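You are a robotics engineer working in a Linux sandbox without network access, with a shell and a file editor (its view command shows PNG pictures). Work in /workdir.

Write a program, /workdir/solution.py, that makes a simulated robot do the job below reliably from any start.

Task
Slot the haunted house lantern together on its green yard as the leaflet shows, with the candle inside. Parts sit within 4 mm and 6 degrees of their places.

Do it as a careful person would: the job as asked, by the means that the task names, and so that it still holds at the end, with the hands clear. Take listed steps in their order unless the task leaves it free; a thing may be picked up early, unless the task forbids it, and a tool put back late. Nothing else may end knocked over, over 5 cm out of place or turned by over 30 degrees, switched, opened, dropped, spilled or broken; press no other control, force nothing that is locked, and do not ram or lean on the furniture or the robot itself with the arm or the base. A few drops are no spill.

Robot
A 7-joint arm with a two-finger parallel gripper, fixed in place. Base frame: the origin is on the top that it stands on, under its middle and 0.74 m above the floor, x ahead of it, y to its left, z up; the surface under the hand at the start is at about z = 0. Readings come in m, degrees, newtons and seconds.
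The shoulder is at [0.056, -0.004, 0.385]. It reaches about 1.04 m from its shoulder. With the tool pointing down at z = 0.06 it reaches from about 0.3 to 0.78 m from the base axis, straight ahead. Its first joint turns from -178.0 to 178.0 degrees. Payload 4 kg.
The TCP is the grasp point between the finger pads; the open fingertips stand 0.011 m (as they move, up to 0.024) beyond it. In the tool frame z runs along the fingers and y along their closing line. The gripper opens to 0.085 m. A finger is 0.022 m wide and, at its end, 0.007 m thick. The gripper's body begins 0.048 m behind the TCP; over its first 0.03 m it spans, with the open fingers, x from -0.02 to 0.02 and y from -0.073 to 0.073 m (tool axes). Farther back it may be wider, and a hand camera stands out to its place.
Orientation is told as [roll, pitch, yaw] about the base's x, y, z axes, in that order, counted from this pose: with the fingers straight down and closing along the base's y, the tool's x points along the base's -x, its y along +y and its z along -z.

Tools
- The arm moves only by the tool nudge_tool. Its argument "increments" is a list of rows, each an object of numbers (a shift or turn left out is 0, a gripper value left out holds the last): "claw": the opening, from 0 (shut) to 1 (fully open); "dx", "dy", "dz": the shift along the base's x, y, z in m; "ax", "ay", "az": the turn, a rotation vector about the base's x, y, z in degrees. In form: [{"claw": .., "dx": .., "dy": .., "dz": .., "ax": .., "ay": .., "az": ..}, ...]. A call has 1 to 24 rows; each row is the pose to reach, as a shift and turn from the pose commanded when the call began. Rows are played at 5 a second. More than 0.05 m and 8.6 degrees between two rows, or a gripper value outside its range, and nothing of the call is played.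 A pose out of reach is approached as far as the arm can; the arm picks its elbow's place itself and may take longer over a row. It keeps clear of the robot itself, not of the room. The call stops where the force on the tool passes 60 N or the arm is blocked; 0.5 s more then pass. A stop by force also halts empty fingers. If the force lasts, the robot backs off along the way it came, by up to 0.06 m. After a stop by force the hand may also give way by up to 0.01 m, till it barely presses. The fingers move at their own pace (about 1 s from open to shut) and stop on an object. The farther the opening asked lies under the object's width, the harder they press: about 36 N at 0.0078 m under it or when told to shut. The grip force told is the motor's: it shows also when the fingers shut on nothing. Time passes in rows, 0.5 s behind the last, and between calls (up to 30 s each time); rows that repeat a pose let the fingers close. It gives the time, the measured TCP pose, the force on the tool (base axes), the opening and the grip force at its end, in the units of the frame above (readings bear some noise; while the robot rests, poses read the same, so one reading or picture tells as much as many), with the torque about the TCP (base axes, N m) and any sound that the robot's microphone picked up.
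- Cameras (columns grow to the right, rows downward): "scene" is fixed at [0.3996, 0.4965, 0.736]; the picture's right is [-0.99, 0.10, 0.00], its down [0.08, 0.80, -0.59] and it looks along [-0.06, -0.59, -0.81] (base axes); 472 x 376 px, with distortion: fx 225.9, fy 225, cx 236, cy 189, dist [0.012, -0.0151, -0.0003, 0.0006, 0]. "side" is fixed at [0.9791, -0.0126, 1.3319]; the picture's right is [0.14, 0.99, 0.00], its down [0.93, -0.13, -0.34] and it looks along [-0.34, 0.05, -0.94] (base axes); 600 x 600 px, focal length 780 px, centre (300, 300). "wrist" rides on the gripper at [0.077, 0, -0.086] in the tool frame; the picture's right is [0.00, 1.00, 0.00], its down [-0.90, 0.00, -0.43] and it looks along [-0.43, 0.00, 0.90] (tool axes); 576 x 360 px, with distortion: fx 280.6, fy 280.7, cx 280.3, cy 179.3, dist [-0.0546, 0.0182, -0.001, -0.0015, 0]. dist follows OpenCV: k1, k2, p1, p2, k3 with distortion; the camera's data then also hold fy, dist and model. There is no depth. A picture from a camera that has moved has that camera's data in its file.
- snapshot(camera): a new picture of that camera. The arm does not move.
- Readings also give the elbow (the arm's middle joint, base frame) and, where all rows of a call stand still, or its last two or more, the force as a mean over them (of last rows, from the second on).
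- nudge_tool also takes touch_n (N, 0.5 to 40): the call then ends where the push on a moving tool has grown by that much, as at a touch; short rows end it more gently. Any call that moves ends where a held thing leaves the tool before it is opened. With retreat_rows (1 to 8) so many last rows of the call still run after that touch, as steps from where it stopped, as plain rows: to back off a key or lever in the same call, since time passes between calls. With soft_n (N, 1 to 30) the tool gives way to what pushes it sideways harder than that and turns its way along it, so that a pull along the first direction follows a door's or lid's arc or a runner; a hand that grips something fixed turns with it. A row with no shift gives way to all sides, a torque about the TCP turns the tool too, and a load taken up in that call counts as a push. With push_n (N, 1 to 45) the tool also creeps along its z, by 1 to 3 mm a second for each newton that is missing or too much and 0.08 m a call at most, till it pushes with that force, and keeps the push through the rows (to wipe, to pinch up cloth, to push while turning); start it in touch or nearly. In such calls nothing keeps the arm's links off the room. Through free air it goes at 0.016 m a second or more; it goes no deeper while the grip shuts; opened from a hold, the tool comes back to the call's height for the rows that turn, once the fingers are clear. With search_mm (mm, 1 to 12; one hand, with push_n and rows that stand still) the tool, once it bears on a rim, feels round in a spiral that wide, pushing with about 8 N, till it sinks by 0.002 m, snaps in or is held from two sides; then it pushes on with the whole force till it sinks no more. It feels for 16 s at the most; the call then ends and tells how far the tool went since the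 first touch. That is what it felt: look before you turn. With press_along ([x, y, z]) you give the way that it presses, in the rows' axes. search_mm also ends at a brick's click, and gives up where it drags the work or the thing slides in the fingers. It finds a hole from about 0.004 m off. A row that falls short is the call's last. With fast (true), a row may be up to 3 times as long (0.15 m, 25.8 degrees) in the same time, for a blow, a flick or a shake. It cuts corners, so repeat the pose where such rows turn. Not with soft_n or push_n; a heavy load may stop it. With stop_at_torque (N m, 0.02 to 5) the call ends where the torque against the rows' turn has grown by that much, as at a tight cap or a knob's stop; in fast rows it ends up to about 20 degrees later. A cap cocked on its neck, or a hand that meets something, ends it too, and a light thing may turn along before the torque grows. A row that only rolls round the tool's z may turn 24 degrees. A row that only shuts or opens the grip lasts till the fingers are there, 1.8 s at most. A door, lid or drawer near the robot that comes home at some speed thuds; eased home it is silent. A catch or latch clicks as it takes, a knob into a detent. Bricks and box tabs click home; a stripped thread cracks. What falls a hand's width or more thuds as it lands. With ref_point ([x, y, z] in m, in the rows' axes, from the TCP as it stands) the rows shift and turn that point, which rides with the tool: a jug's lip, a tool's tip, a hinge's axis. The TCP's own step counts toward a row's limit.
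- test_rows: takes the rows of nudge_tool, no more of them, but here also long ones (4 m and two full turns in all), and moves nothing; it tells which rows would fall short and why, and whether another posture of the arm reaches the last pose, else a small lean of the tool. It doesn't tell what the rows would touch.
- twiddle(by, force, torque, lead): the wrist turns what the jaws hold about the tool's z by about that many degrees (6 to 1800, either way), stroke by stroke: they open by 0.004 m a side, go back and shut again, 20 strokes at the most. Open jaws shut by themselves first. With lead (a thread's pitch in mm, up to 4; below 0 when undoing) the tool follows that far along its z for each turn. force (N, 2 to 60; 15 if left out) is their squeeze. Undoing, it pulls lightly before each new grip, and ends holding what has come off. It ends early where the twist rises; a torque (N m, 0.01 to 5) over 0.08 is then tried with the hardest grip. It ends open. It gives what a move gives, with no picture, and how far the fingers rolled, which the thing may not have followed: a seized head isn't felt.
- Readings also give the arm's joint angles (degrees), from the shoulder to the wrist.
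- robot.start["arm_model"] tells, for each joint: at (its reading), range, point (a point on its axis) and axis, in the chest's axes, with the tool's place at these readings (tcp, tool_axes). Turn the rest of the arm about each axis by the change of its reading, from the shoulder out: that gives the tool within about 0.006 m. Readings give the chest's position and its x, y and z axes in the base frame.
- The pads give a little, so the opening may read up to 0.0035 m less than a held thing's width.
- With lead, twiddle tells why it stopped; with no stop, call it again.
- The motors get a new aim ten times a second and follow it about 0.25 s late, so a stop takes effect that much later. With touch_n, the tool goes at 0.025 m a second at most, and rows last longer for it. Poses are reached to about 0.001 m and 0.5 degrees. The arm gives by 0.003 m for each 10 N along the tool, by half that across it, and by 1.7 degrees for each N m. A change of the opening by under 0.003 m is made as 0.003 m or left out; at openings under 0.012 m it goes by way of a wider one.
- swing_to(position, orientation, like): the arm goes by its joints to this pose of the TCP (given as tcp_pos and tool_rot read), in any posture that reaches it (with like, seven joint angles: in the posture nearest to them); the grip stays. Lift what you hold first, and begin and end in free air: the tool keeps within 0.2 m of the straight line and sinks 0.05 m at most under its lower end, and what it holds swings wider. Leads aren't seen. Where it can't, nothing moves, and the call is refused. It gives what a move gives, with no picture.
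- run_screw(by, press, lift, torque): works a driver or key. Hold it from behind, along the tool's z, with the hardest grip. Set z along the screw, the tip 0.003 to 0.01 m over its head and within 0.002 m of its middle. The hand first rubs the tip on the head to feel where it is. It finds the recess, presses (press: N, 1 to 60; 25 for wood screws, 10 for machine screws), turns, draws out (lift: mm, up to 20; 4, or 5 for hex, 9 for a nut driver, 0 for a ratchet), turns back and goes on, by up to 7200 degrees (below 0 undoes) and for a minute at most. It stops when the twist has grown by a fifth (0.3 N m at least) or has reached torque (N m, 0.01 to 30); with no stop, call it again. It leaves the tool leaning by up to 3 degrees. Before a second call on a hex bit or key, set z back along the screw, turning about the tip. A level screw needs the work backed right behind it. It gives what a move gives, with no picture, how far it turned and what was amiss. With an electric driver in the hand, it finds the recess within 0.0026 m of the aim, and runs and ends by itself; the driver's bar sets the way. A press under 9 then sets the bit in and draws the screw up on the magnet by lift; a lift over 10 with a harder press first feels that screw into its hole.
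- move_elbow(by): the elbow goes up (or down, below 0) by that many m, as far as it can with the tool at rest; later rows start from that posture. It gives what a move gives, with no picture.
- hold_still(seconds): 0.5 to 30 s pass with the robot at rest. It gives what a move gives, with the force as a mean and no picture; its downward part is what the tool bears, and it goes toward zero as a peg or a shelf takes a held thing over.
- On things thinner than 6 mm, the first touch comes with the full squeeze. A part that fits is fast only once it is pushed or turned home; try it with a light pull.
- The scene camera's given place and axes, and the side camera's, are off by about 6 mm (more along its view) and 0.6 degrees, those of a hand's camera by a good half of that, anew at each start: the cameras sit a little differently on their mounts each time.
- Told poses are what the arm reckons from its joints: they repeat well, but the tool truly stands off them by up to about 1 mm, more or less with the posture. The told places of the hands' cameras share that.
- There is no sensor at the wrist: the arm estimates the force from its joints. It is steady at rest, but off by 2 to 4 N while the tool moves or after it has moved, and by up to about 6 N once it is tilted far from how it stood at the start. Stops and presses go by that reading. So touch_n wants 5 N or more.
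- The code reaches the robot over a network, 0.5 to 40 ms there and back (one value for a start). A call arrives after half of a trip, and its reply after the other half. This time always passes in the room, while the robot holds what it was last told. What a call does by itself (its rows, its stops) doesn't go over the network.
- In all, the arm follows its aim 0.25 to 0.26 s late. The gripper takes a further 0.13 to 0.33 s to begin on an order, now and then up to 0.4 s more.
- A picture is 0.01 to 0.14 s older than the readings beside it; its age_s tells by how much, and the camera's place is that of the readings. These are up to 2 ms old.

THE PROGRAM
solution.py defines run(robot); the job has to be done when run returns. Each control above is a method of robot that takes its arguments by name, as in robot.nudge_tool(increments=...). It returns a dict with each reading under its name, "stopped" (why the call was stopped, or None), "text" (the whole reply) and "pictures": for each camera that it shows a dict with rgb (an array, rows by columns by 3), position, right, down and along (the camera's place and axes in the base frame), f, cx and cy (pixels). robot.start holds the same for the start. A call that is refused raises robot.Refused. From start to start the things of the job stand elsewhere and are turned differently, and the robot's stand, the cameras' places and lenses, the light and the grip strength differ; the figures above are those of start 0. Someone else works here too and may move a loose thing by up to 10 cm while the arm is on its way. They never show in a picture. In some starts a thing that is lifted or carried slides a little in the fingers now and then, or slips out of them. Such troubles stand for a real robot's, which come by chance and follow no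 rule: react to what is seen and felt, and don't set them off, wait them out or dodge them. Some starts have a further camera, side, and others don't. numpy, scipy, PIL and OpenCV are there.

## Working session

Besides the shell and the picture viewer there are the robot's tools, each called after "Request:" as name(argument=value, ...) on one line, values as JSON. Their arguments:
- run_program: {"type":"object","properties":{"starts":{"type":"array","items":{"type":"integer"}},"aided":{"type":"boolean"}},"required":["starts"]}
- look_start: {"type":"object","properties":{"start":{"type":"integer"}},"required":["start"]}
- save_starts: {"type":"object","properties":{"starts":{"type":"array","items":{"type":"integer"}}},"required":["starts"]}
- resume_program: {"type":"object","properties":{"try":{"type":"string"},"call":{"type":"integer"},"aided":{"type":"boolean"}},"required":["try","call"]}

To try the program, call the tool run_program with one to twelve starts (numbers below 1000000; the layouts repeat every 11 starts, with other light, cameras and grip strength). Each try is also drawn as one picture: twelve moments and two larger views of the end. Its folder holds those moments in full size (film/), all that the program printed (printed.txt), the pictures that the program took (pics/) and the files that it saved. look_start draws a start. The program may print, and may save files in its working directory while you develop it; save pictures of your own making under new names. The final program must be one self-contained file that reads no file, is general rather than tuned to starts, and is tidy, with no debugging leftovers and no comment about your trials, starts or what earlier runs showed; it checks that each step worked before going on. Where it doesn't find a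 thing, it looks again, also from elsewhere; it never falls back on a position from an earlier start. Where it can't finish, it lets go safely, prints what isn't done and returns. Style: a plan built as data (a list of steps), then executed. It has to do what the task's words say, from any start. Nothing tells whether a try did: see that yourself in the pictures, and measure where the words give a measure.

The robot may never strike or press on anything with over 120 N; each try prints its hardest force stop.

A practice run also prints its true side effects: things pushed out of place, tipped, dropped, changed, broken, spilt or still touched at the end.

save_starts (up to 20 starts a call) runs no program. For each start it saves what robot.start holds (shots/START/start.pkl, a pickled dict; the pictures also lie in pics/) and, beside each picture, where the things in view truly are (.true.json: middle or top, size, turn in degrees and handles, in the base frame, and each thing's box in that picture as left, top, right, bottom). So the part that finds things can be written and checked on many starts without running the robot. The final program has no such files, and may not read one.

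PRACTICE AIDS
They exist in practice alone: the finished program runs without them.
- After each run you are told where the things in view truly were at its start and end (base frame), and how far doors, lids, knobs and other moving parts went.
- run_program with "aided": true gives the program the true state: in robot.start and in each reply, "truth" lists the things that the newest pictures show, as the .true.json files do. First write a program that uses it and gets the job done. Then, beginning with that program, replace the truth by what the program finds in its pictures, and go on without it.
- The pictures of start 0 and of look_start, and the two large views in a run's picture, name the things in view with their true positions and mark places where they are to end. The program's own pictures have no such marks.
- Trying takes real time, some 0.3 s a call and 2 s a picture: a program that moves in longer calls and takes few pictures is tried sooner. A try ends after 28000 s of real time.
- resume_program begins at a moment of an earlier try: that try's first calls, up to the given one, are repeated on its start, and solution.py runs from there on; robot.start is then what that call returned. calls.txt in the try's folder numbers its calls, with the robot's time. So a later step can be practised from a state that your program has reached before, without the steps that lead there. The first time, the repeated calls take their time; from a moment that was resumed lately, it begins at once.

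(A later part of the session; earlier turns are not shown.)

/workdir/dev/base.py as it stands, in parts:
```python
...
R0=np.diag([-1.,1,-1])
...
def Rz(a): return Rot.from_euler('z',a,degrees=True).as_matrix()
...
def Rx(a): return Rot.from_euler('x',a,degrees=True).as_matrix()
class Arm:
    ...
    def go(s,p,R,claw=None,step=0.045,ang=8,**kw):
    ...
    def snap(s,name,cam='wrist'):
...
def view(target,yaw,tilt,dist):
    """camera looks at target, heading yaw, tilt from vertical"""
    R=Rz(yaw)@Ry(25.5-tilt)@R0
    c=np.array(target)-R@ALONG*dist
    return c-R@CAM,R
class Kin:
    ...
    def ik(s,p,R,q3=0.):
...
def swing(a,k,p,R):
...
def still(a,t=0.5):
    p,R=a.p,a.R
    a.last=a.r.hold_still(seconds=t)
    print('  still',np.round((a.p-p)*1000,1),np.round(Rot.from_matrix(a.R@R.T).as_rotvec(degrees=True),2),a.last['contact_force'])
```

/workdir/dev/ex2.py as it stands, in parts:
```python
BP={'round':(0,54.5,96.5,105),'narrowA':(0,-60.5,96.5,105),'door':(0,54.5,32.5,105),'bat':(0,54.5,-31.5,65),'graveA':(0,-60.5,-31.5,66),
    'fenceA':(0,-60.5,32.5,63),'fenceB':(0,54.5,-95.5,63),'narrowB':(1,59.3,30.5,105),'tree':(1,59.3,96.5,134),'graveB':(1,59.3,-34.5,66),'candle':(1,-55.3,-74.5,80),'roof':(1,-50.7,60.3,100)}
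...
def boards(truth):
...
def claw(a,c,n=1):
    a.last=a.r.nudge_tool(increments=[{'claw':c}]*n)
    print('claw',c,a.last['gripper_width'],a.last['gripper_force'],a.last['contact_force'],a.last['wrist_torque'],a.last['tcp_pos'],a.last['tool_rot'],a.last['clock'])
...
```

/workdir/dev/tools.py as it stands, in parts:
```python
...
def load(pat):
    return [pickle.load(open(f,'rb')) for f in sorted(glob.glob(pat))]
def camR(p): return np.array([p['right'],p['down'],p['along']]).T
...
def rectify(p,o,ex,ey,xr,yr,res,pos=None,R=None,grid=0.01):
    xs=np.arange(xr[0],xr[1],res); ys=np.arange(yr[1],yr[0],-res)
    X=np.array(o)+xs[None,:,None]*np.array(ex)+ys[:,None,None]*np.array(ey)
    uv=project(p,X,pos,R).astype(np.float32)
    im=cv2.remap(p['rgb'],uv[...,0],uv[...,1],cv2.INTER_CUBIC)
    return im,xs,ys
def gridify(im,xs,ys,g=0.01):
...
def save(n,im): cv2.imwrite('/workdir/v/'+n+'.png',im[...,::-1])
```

View /workdir/v/z.png

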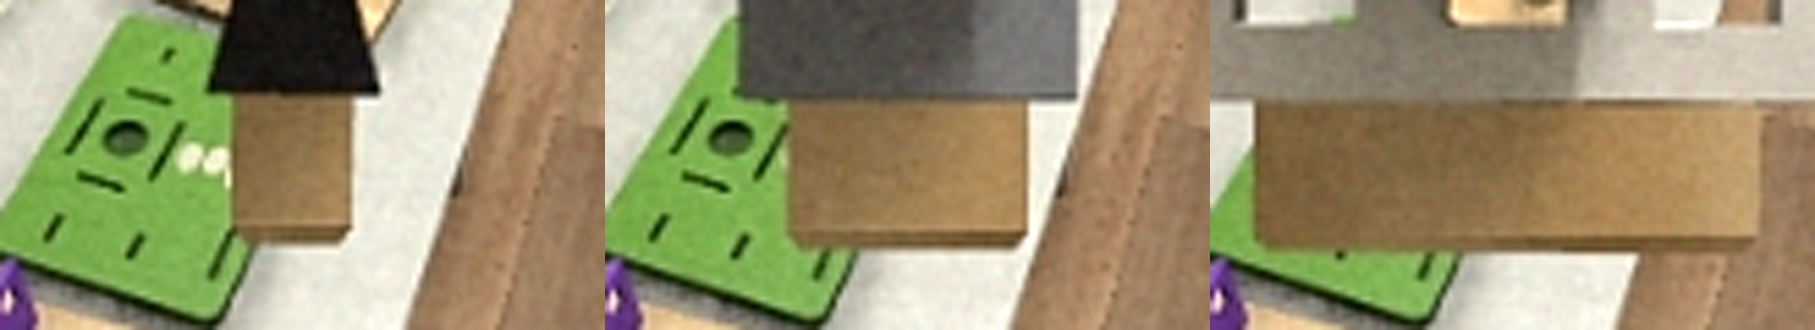

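View /workdir/v/s.png

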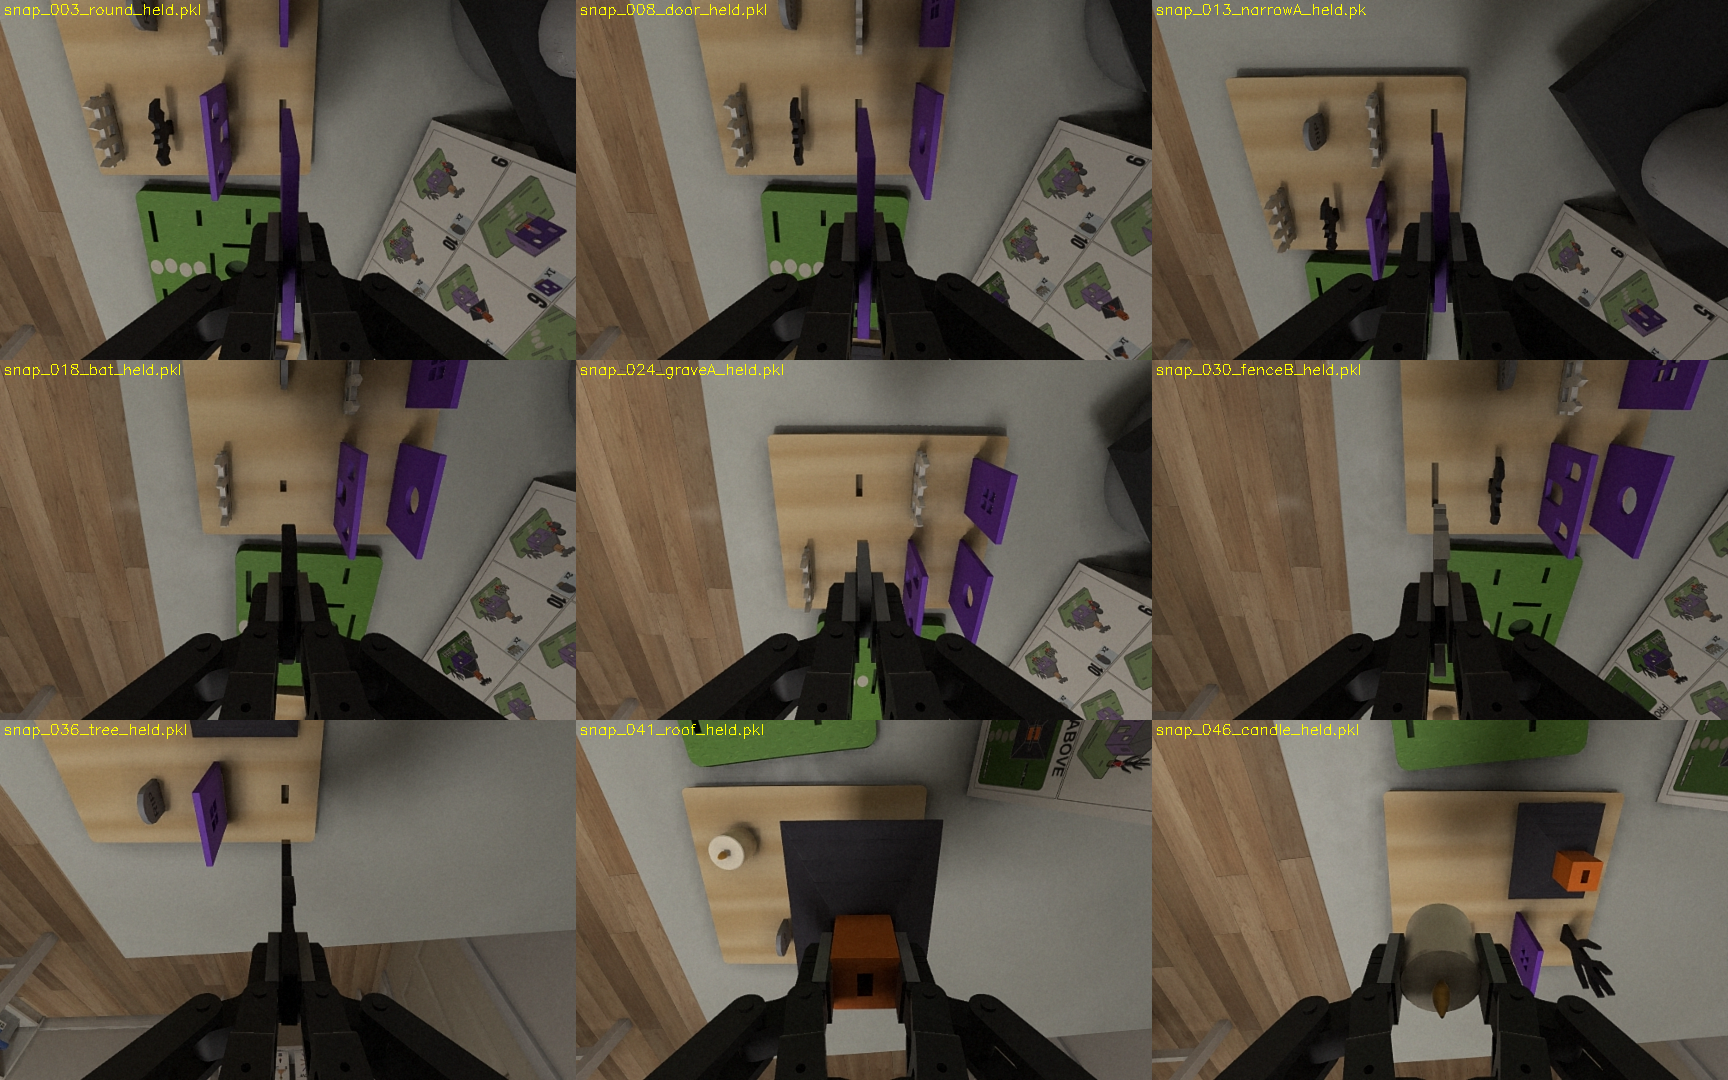

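```bash
cd /workdir; python3 - <<'EOF'
s=open('dev/ex2.py').read()
open('dev/lay2.py','w').write(s[:s.index('def run')])
EOF
cat > dev/ex3.py <<'EOF'
def run(robot):
    a=Arm(robot); k=Kin(robot.start)
    B=boards(robot.start['truth'])
    sc=robot.start['pictures']['scene']
    Rs=Rot.from_matrix(np.array([np.cross(sc['along'],sc['down']),sc['along'],sc['down']]).T).as_matrix()
    def shot(name,tg,yaw,tilt,d):
        p,R=view(tg,yaw,tilt,d)
        if k.ik(p,R)[1]<1: print('skip',name,yaw,tilt); return
        if a.p[2]<0.23: a.go([a.p[0],a.p[1],0.23],a.R)
        if not swing(a,k,np.r_[p[:2],max(0.23,p[2])],R): return
        a.go(p,R); still(a); a.snap(name)
    # hand
    c=sc['position']+sc['along']*0.36+sc['down']*0.1
    for cl,Rv in ((1,Rs@Rz(90)),(0.1,Rs@Rz(90)),(0.1,Rs@Rz(180))):
        claw(a,cl)
        if swing(a,k,c,Rv): still(a); a.snap('hand','scene')
    claw(a,1)
    Y=np.array([0.5236,0.0145,0]); RY=Rz(45.27)
    def carry(name,depth,slot,top2,show=False):
        b,x,y,top=BP[name]; o,yaw=B[b]; op=0.4 if name not in('roof','candle') else 0.75
        p=o+Rz(yaw)@[x/1e3,y/1e3,top/1e3-depth]; R=Rz(yaw)@R0
        if a.p[2]<0.2: a.go([a.p[0],a.p[1],0.24],a.R)
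        up=np.r_[p[:2],0.24]
        if name=='tree': up[:2]-=0.03
        swing(a,k,up,R); claw(a,op)
        a.go(p+[0,0,0.04],R); a.go(p,R,step=0.01); claw(a,0)
        a.go(p+[0,0,0.03],R,step=0.01); a.go(up,R)
        if show:
            for dist,Rv in ((0.2,Rs@Rz(180)),(0.2,Rs@Rz(90)),(0.22,Rs@Rx(25)@Rz(180))):
                c=sc['position']+sc['along']*dist-Rv[:,2]*(top/1e3-depth-0.025)
                if swing(a,k,c,Rv): still(a); a.snap(name+'_show','scene')
            swing(a,k,up,R)
        if slot is not None:
            p=Y+RY@[slot[0]/1e3,slot[1]/1e3,top2/1e3-depth]; R=RY@R0
            swing(a,k,np.r_[p[:2],0.26],R)
        a.go(p+[0,0,0.025],R); a.go(p-[0,0,0.003],R,step=0.004,touch_n=10)
        claw(a,op); a.go(p+[0,0,0.05],R,step=0.02)
    def faces(name,c,yaw):
        for y in (90,-90):
            shot(name,c,yaw+y,55,0.19)
    carry('roof',0.002,None,0,True)
    carry('candle',0.02,None,0,True)
    claw(a,1)
    o,yaw=B[1]
    shot('roof',o+Rz(yaw)@[-0.05,0.06,0.05],yaw,55,0.22)
    shot('roof',o+Rz(yaw)@[-0.05,0.06,0.05],yaw-90,55,0.22)
    shot('tree',o+Rz(yaw)@[0.059,0.096,0.07],yaw-90,55,0.2)
    carry('door',0.004,(0,-1),107); claw(a,1)
    shot('door',Y+RY@[0,0,0.06],135,55,0.2)
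    o,yaw=B[0]
    shot('walls',o+Rz(yaw)@[0,0.096,0.06],yaw+90,45,0.24)
    shot('bat',o+Rz(yaw)@[0.054,-0.031,0.04],yaw+90,45,0.18)
    shot('fence',o+Rz(yaw)@[0.054,-0.095,0.04],yaw+90,55,0.18)
    shot('grave',o+Rz(yaw)@[-0.06,-0.031,0.04],yaw+90,55,0.18)
    # servo test with a tracked aim
    p0=Y+[0,0,0.25]; R=Rz(225)@R0
    a.go([a.p[0],a.p[1],0.25],a.R); swing(a,k,p0,R); aim=p0.copy()
    rng=np.random.default_rng(0)
    for i in range(14):
        d=rng.normal(size=3)*(0.015 if i<6 else 0.0006)
        d=np.clip(d,-0.025,0.025); aim+=d
        a.last=robot.nudge_tool(increments=[dict(dx=d[0],dy=d[1],dz=d[2])]*(1 if i%2 else 3))
        print('T',np.round(d*1000,1),np.round((a.p-aim)*1000,1),np.round(Rot.from_matrix(a.R@R.T).as_rotvec(degrees=True),2))
EOF
cat dev/base.py dev/lay2.py dev/ex3.py > solution.py
```

```text
(no output)
```

Request:
run_program(starts=[1], aided=true)

```text
start 1: the program ran to its end; ended at 163 s after 115 calls; force stops 0; side effects: none; picture: runs/005_start1/film.png
truly, at the start (base frame, m): lantern yard middle [0.523, 0.014, 0.011], turned 45.0 degrees; round-window wall middle [0.309, -0.076, 0.055], turned 48.0 degrees; narrow wall middle [0.232, -0.162, 0.055], turned 48.0 degrees; narrow wall middle [0.738, 0.268, 0.055], turned 39.0 degrees; door wall middle [0.356, -0.119, 0.055], turned 48.0 degrees; rooftop bat middle [0.404, -0.161, 0.035], turned 48.0 degrees; bare tree middle [0.696, 0.319, 0.069], turned 39.0 degrees; gravestone middle [0.779, 0.218, 0.036], turned 39.0 degrees; gravestone middle [0.327, -0.247, 0.036], turned 48.0 degrees; picket fence middle [0.28, -0.204, 0.034], turned 48.0 degrees; picket fence middle [0.452, -0.204, 0.034], turned 48.0 degrees; battery candle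 middle [0.716, 0.114, 0.05], turned 39.0 degrees; tower roof middle [0.634, 0.222, 0.06], turned 39.0 degrees; lantern leaflet middle [0.289, 0.238, 0.133], turned 35.0 degrees; lantern fittings board middle [0.711, 0.207, 0.01], turned 39.0 degrees; lantern parts board middle [0.344, -0.181, 0.01], turned 48.0 degrees
truly, at the end (base frame, m): lantern yard middle [0.523, 0.014, 0.011], turned 45.0 degrees; round-window wall middle [0.309, -0.076, 0.055], turned 48.0 degrees; narrow wall middle [0.232, -0.162, 0.055], turned 48.0 degrees; narrow wall middle [0.738, 0.268, 0.055], turned 39.0 degrees; door wall middle [0.524, 0.014, 0.057], turned 45.0 degrees; rooftop bat middle [0.404, -0.161, 0.035], turned 48.0 degrees; bare tree middle [0.696, 0.319, 0.069], turned 39.0 degrees; gravestone middle [0.779, 0.218, 0.036], turned 39.0 degrees; gravestone middle [0.327, -0.247, 0.036], turned 48.0 degrees; picket fence middle [0.28, -0.204, 0.034], turned 48.0 degrees; picket fence middle [0.452, -0.204, 0.034], turned 48.0 degrees; battery candle middle [0.717, 0.114, 0.05], turned 39.0 degrees; tower roof middle [0.636, 0.222, 0.06], turned 39.0 degrees; lantern parts board middle [0.344, -0.181, 0.01], turned 48.0 degrees; lantern leaflet middle [0.289, 0.238, 0.133], turned 35.0 degrees; lantern fittings board middle [0.712, 0.207, 0.01], turned 39.0 degrees
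6, -5.0, 55.1, -8.7] t 134.2 1.9 []
  still [-0.1 -0.1  0.5] [-0.07 -0.07  0.  ] [-1.5, -1.9, -2.2]
snap bat 1.6
go [ 0.4222 -0.1792  0.23  ] [-1.000e-01 -1.940e+01  1.382e+02] err [-0.2  0.6  0.3] [-0.2  -0.22 -0.  ] None F [-0.5, -1.2, -0.2] q [-29.2, 37.5, 0.5, 91.0, -4.6, 70.3, -9.9] t 136.4 1.7 []
swing [ 0.4795 -0.2295  0.23  ] [  0.  -29.5 138.2] err [ 0.1 -0.  -0.4] [ 0.2  -0.04  0.01] None q [-31.6, 54.3, 0.9, 60.3, -5.6, 94.5, -8.3] [-32.  54.   0.  60.  -5.  94.  -9.] t 138.4 2.9
go [ 0.4795 -0.2295  0.1062] [  0.  -29.5 138.2] err [-0.2 -0.3  0.2] [-0.26 -0.03  0.01] None F [1.2, -3.5, -2.1] q [-31.3, 64.0, 1.4, 63.8, -5.8, 81.3, -7.3] t 139.7 2.4 []
  still [0.1 0.1 0.3] [-0.07 -0.07 -0.  ] [1.0, -3.6, -1.9]
snap fence 1.7
go [ 0.4794 -0.2297  0.23  ] [  0.2 -29.2 138.1] err [0.1 0.3 0. ] [-0.13 -0.15  0.  ] None F [-0.5, -3.3, -1.8] q [-31.1, 53.9, 1.6, 60.9, -5.7, 94.0, -8.3] t 141.8 1.7 []
swing [ 0.3558 -0.2718  0.23  ] [  0.  -29.5 138.2] err [-0.5 -0.5  0.4] [-0.13 -0.15  0.01] None q [-41.6, 44.9, 1.8, 80.6, -0.6, 83.8, 1.6] [-42.  45.   0.  80.   0.  84.   1.] t 143.4 2.2
go [ 0.3558 -0.2718  0.1062] [  0.  -29.5 138.2] err [ 0.6  0.3 -0.6] [0.14 0.28 0.06] None F [-1.7, -2.5, -1.2] q [-41.9, 57.0, 0.9, 82.8, -0.3, 70.0, 1.0] t 144.5 1.6 []
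  still [-0.3  0.   0.6] [-0.13 -0.15 -0.  ] [-1.0, -2.1, -1.9]
snap grave 1.6
go [ 0.3561 -0.2715  0.25  ] [ 1.000e-01 -2.960e+01  1.382e+02] err [0.1 0.2 0. ] [-0.07 -0.07 -0.  ] None F [-0.4, -1.2, -3.2] q [-41.6, 43.5, 1.4, 79.3, -0.3, 86.7, 1.2] t 147.0 2.1 []
swing [0.5236 0.0145 0.25  ] [   0.    0. -135.] err [0.5 0.  0. ] [-0.07  0.21  0.1 ] None q [1.2, 30.5, -0.6, 96.2, 0.4, 53.5, 43.0] [ 2. 30.  0. 97. -0. 53. 43.] t 149.9 4.3
T [ 1.9 -2.   9.6] [ 0.1  0.1 -0.1] [ 0.07  0.21 -0.  ]
T [ 1.6 -8.   5.4] [ 0.   0.2 -0. ] [ 0.07  0.21 -0.  ]
T [ 19.6  14.2 -10.6] [ 0.5  0.1 -0.3] [-0.    0.28 -0.  ]
T [-19.   -9.3   0.6] [ 0.1  0.2 -0.6] [ 0.07  0.21 -0.  ]
T [-25.   -3.3 -18.7] [ 0.2 -0.3  0.2] [-0.    0.14 -0.  ]
T [-11.   -8.2  -4.7] [0.4 0.  0.3] [0.07 0.07 0.  ]
T [ 0.2  0.6 -0.1] [ 0.1 -0.7  0.3] [-0.    0.14 -0.  ]
T [ 0.8 -0.4  0.2] [ 0.5  0.3 -0.1] [-0.    0.14 -0.  ]
T [ 0.5  0.1 -0.4] [-0.3 -0.1  0.7] [-0.    0.14 -0.  ]
T [-0.6 -0.3  0.1] [0.2 0.3 0.4] [-0.    0.14 -0.  ]
T [-0.6 -0.1 -0.1] [0.8 0.4 0.5] [-0.    0.14 -0.  ]
T [0.3 0.1 0.2] [0.5 0.2 0.3] [-0.    0.14 -0.  ]
T [-0.4 -0.1  0.5] [ 0.9  0.3 -0.2] [-0.    0.14 -0.  ]
T [ 0.9 -0.8  0.9] [-0.6 -0.2 -0.2] [0.07 0.07 0.  ]
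```

```bash
cd /workdir; grep -e skip -e unreach -e refus -e stopped runs/005_start1/printed.txt | cut -c1-150; python3 - <<'EOF'
import glob,pickle,cv2,numpy as np
fs=sorted(glob.glob('runs/005_start1/snap*hand.pkl')); print(fs)
ims=[pickle.load(open(f,'rb'))['pic']['rgb'][70:280,160:312,::-1] for f in fs]
ims=[cv2.resize(i,None,fx=4,fy=4,interpolation=cv2.INTER_CUBIC) for i in ims]
cv2.imwrite('v/z.png',np.clip((np.hstack(ims)/255.)**0.6*300,0,255).astype(np.uint8))
fs=sorted(glob.glob('runs/005_start1/snap*show.pkl')); print(fs)
ims=[pickle.load(open(f,'rb'))['pic']['rgb'][100:240,160:312,::-1] for f in fs]
ims=[cv2.resize(i,None,fx=4,fy=4,interpolation=cv2.INTER_CUBIC) for i in ims]
while len(ims)%3: ims.append(ims[0]*0)
im=np.vstack([np.hstack(ims[i:i+3]) for i in range(0,len(ims),3)])
cv2.imwrite('v/s.png',np.clip((im/255.)**0.7*300,0,255).astype(np.uint8))
EOF
ls runs/005_start1
```

```text
refused it found no way there; nothing moved
refused it found no way there; nothing moved
refused it found no way there; nothing moved
refused it found no way there; nothing moved
refused it found no way there; nothing moved
refused it found no way there; nothing moved
go [0.5243 0.0138 0.1   ] [ 0.   0.  45.3] err [-0.   0.1  3.3] [-0.28 -0.   -0.07] stopped in row 8: the force on the tool changed by as much as was 
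['runs/005_start1/snap_000_hand.pkl', 'runs/005_start1/snap_001_hand.pkl', 'runs/005_start1/snap_002_hand.pkl']
[]
calls.txt
film
film.png
pics
printed.txt
snap_000_hand.pkl
snap_001_hand.pkl
snap_002_hand.pkl
snap_003_roof.pkl
snap_004_roof.pkl
snap_005_tree.pkl
snap_006_door.pkl
snap_007_walls.pkl
snap_008_bat.pkl
snap_009_fence.pkl
snap_010_grave.pkl
solution.pyTraceback (most recent call last):
  File "<stdin>", line 10, in <module>
    return _nx.concatenate(arrs, 0, dtype=dtype, casting=casting)
           ~~~~~~~~~~~~~~~^^^^^^^^^^^^^^^^^^^^^^^^^^^^^^^^^^^^^^^
ValueError: need at least one array to concatenate
```

View /workdir/v/z.png

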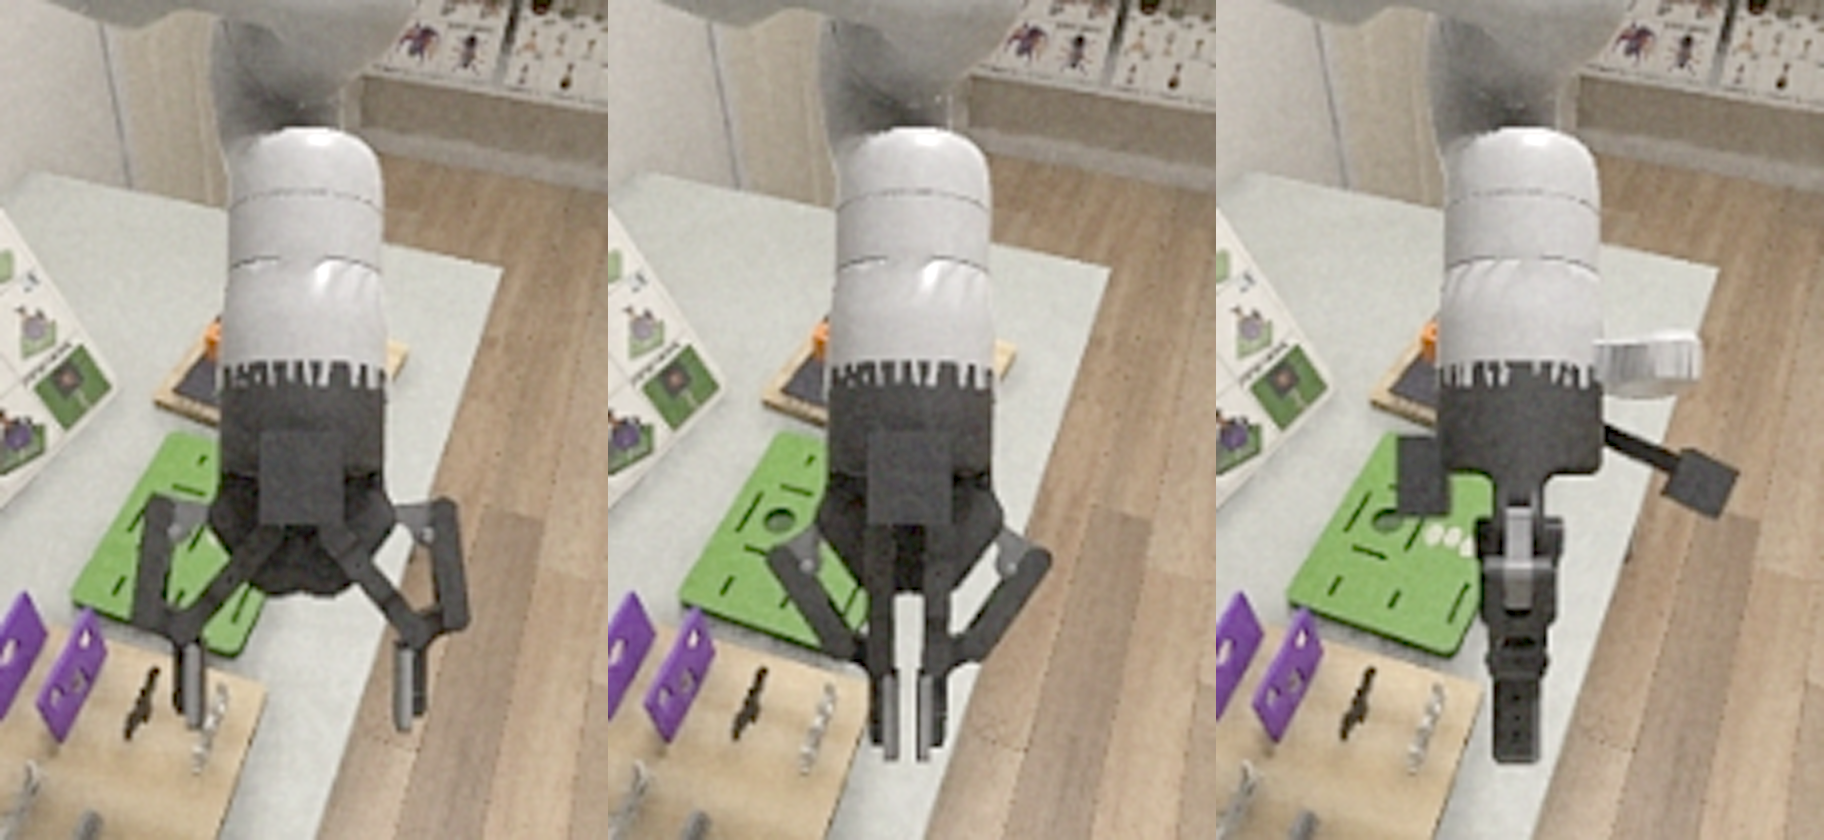

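View /workdir/v/s.png

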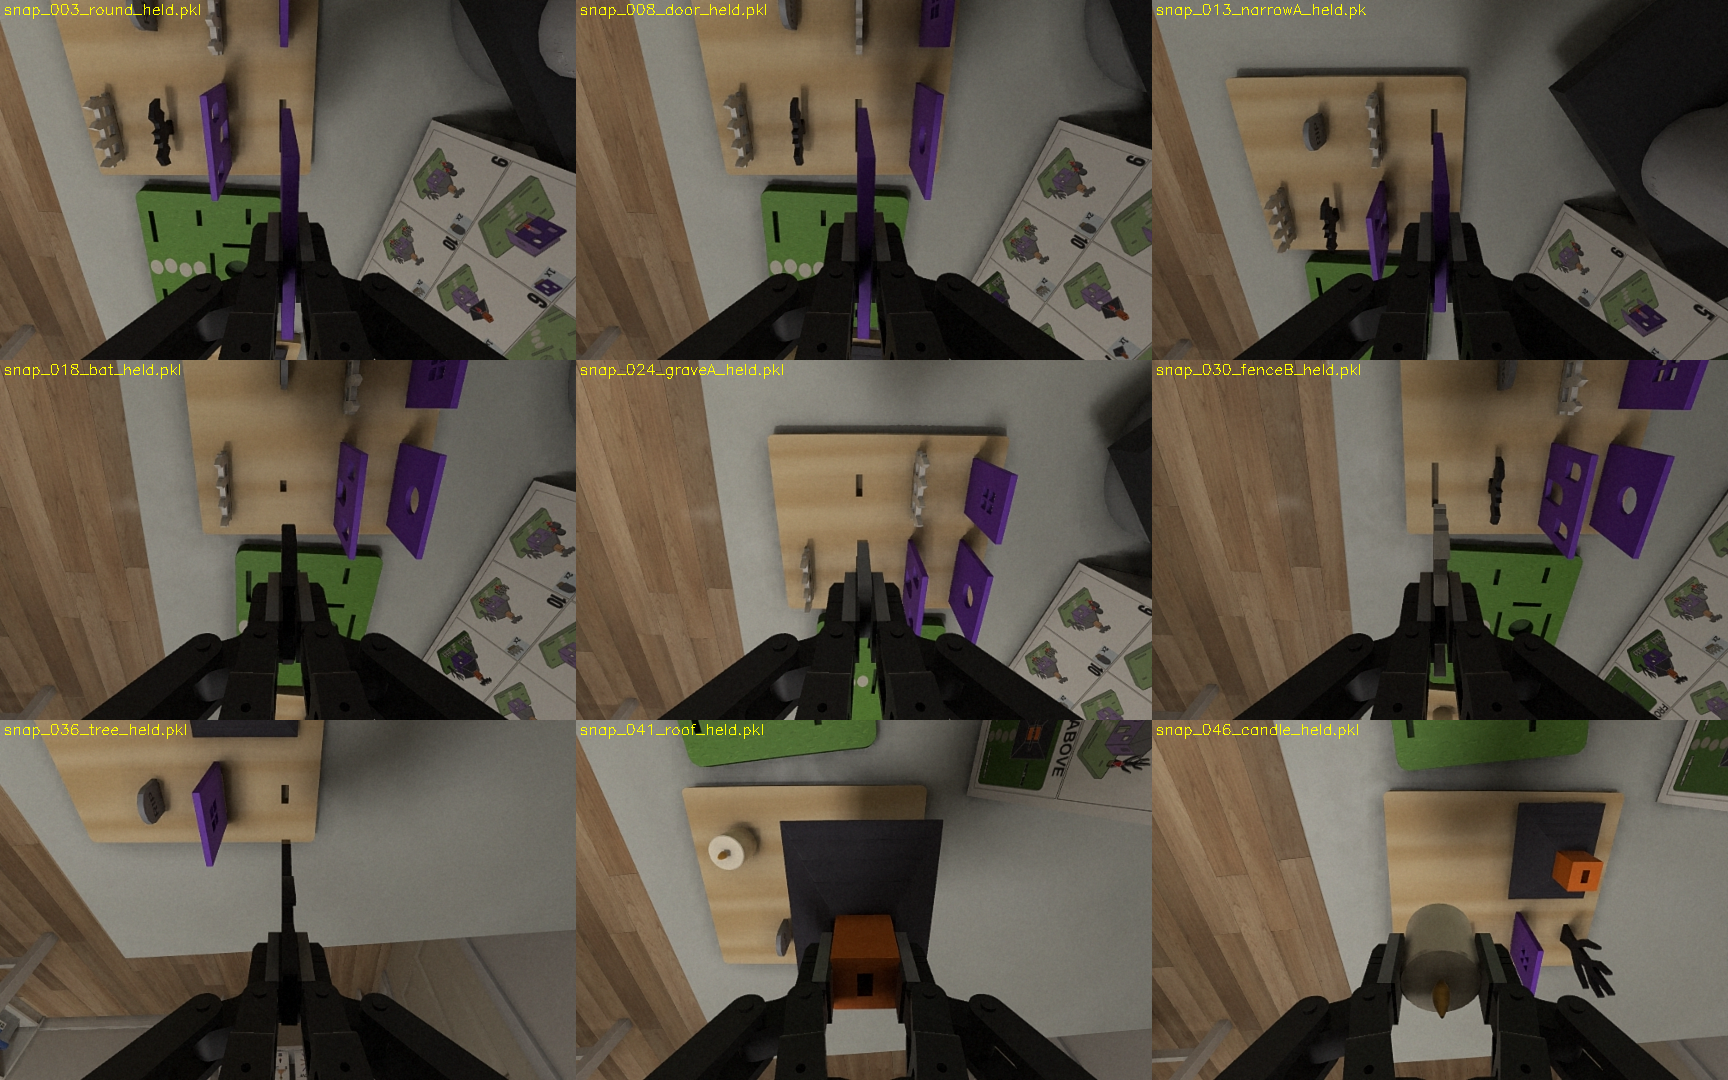

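```bash
cd /workdir/dev; cat > outl.py <<'EOF'
from tools import *
exec(open('lay2.py').read())
st=pickle.load(open('../runs/003_start1/start.pkl','rb')); B=boards(st['truth'])
MT=np.array([-3.687,-1.184,-13.363])/1e3; MR=Rot.from_rotvec([0.13,0.158,-0.18],degrees=True).as_matrix()
def cam(p): return p['position']+camR(p)@MT-np.array([0.3,-0.3,0.9])/1e3, camR(p)@MR
def face(f,o,yaw,side,xr,zr,res=0.00016):
    p=load(f)[0]['pic']; t,R=cam(p); A=Rz(yaw)
    im,xs,ys=rectify(p,o+A[:,1]*side*0.003,A[:,0],[0,0,1],xr,zr,res,t,R)
    return gridify(np.clip((im/255.)**0.6*290,0,255).astype(np.uint8),xs,ys)
def at(n): b,x,y,_=BP[n]; return B[b][0]+Rz(B[b][1])@[x/1e3,y/1e3,0.02],B[b][1]
if __name__=='__main__':
    r='../runs/005_start1/snap_'
    a=face(r+'005*',*at('tree'),1,(-.045,.045),(-.005,.125))
    b=face(r+'006*',np.array([0.5243,0.0138,0.022]),45.27,-1,(-.055,.055),(-.005,.125))
    c=face(r+'007*',*at('round'),-1,(-.055,.055),(-.005,.125))
    save('s',np.hstack([a,b,c]))
    a=face(r+'008*',*at('bat'),-1,(-.045,.045),(-.005,.055),0.00012)
    b=face(r+'009*',*at('fenceB'),-1,(-.045,.045),(-.005,.055),0.00012)
    c=face(r+'010*',*at('graveA'),-1,(-.045,.045),(-.005,.055),0.00012)
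    d=face(r+'007*',*at('narrowA'),-1,(-.045,.045),(.03,.09),0.00012)
    save('z',np.vstack([np.hstack([a,b]),np.hstack([c,d[:c.shape[0]]])]))
EOF
python3 outl.py
```

```text
(no output)
```

View /workdir/v/s.png

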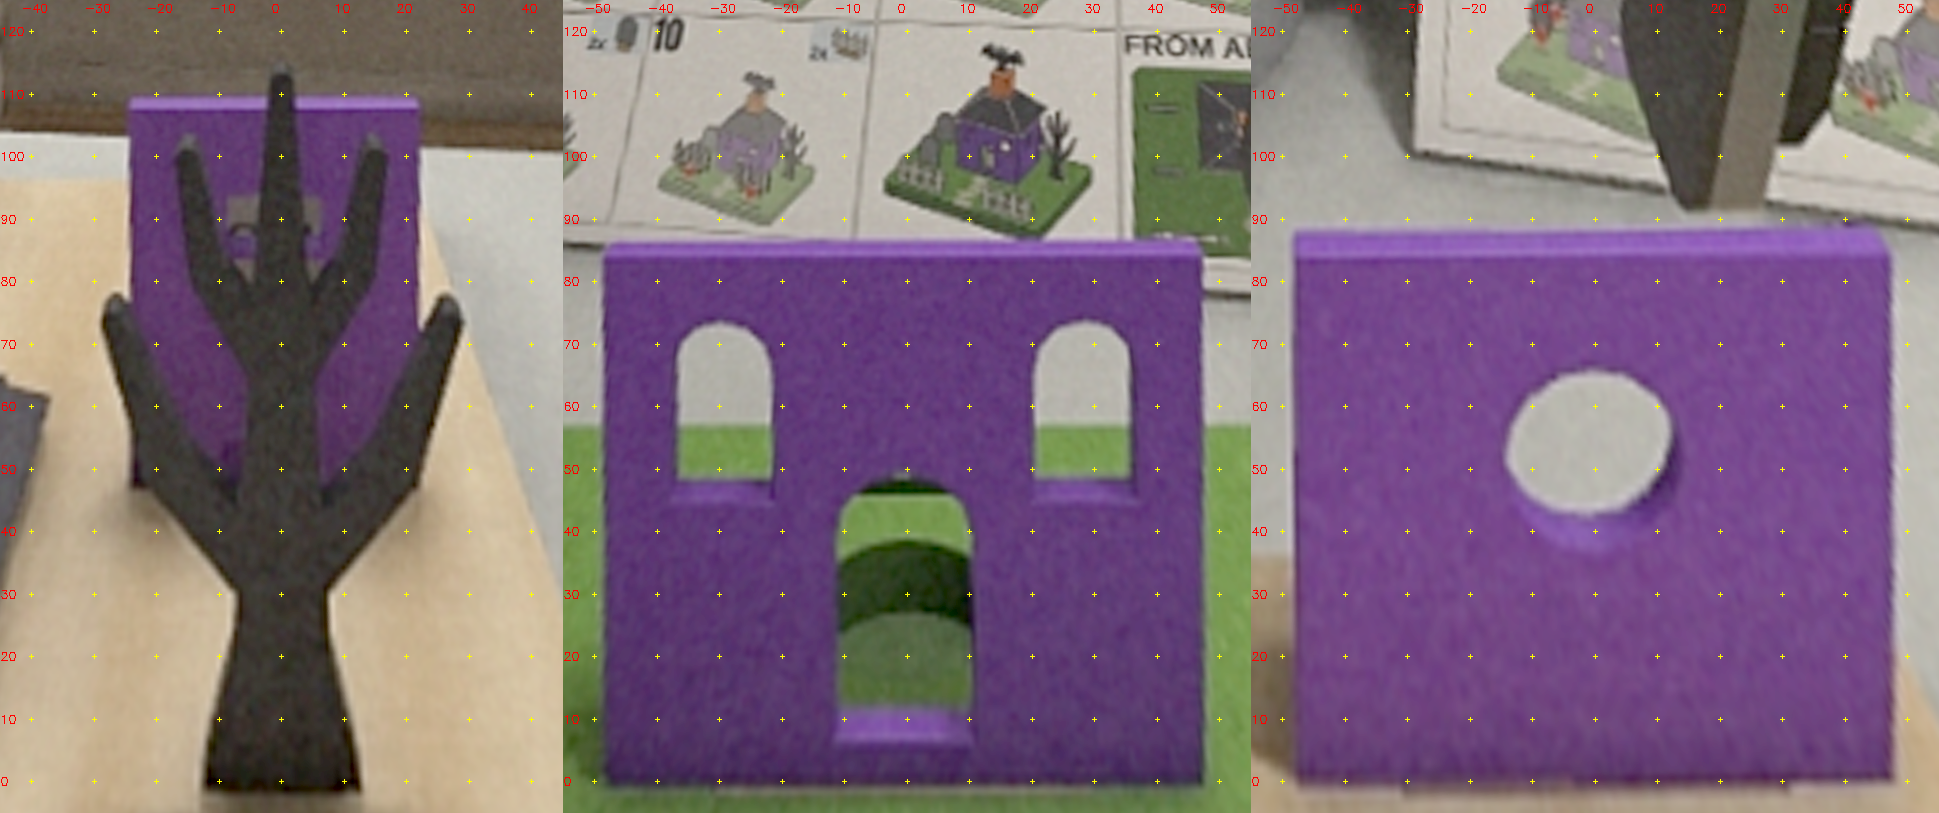

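View /workdir/v/z.png

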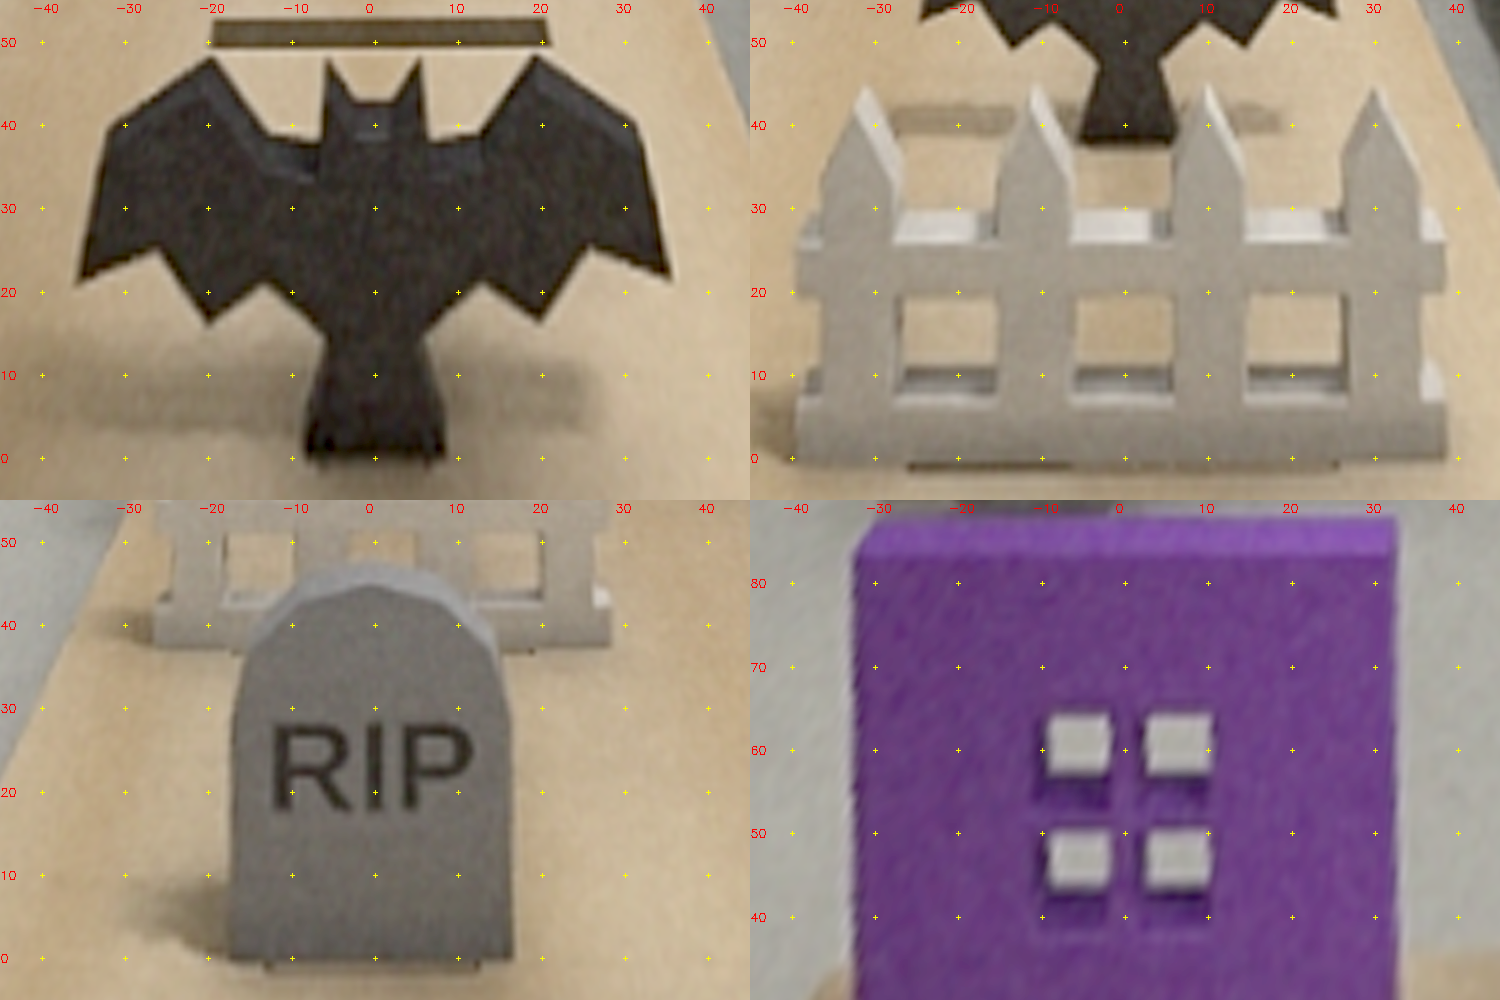

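```bash
cd /workdir/dev; cat > o2.py <<'EOF'
from outl import *
r='../runs/005_start1/snap_'
ims=[load(r+n+'*')[0]['pic']['rgb'][20:300,90:490] for n in ('003','004')]
im=np.hstack([cv2.resize(i,None,fx=2.3,fy=2.3,interpolation=cv2.INTER_CUBIC) for i in ims])
save('s',np.clip((im/255.)**0.55*290,0,255).astype(np.uint8))
p=load('../runs/004_start1/snap_047*')[0]['pic']['rgb'][100:210,190:290]
save('z',cv2.resize(p,None,fx=7,fy=7,interpolation=cv2.INTER_CUBIC))
EOF
python3 o2.py
```

```text
(no output)
```

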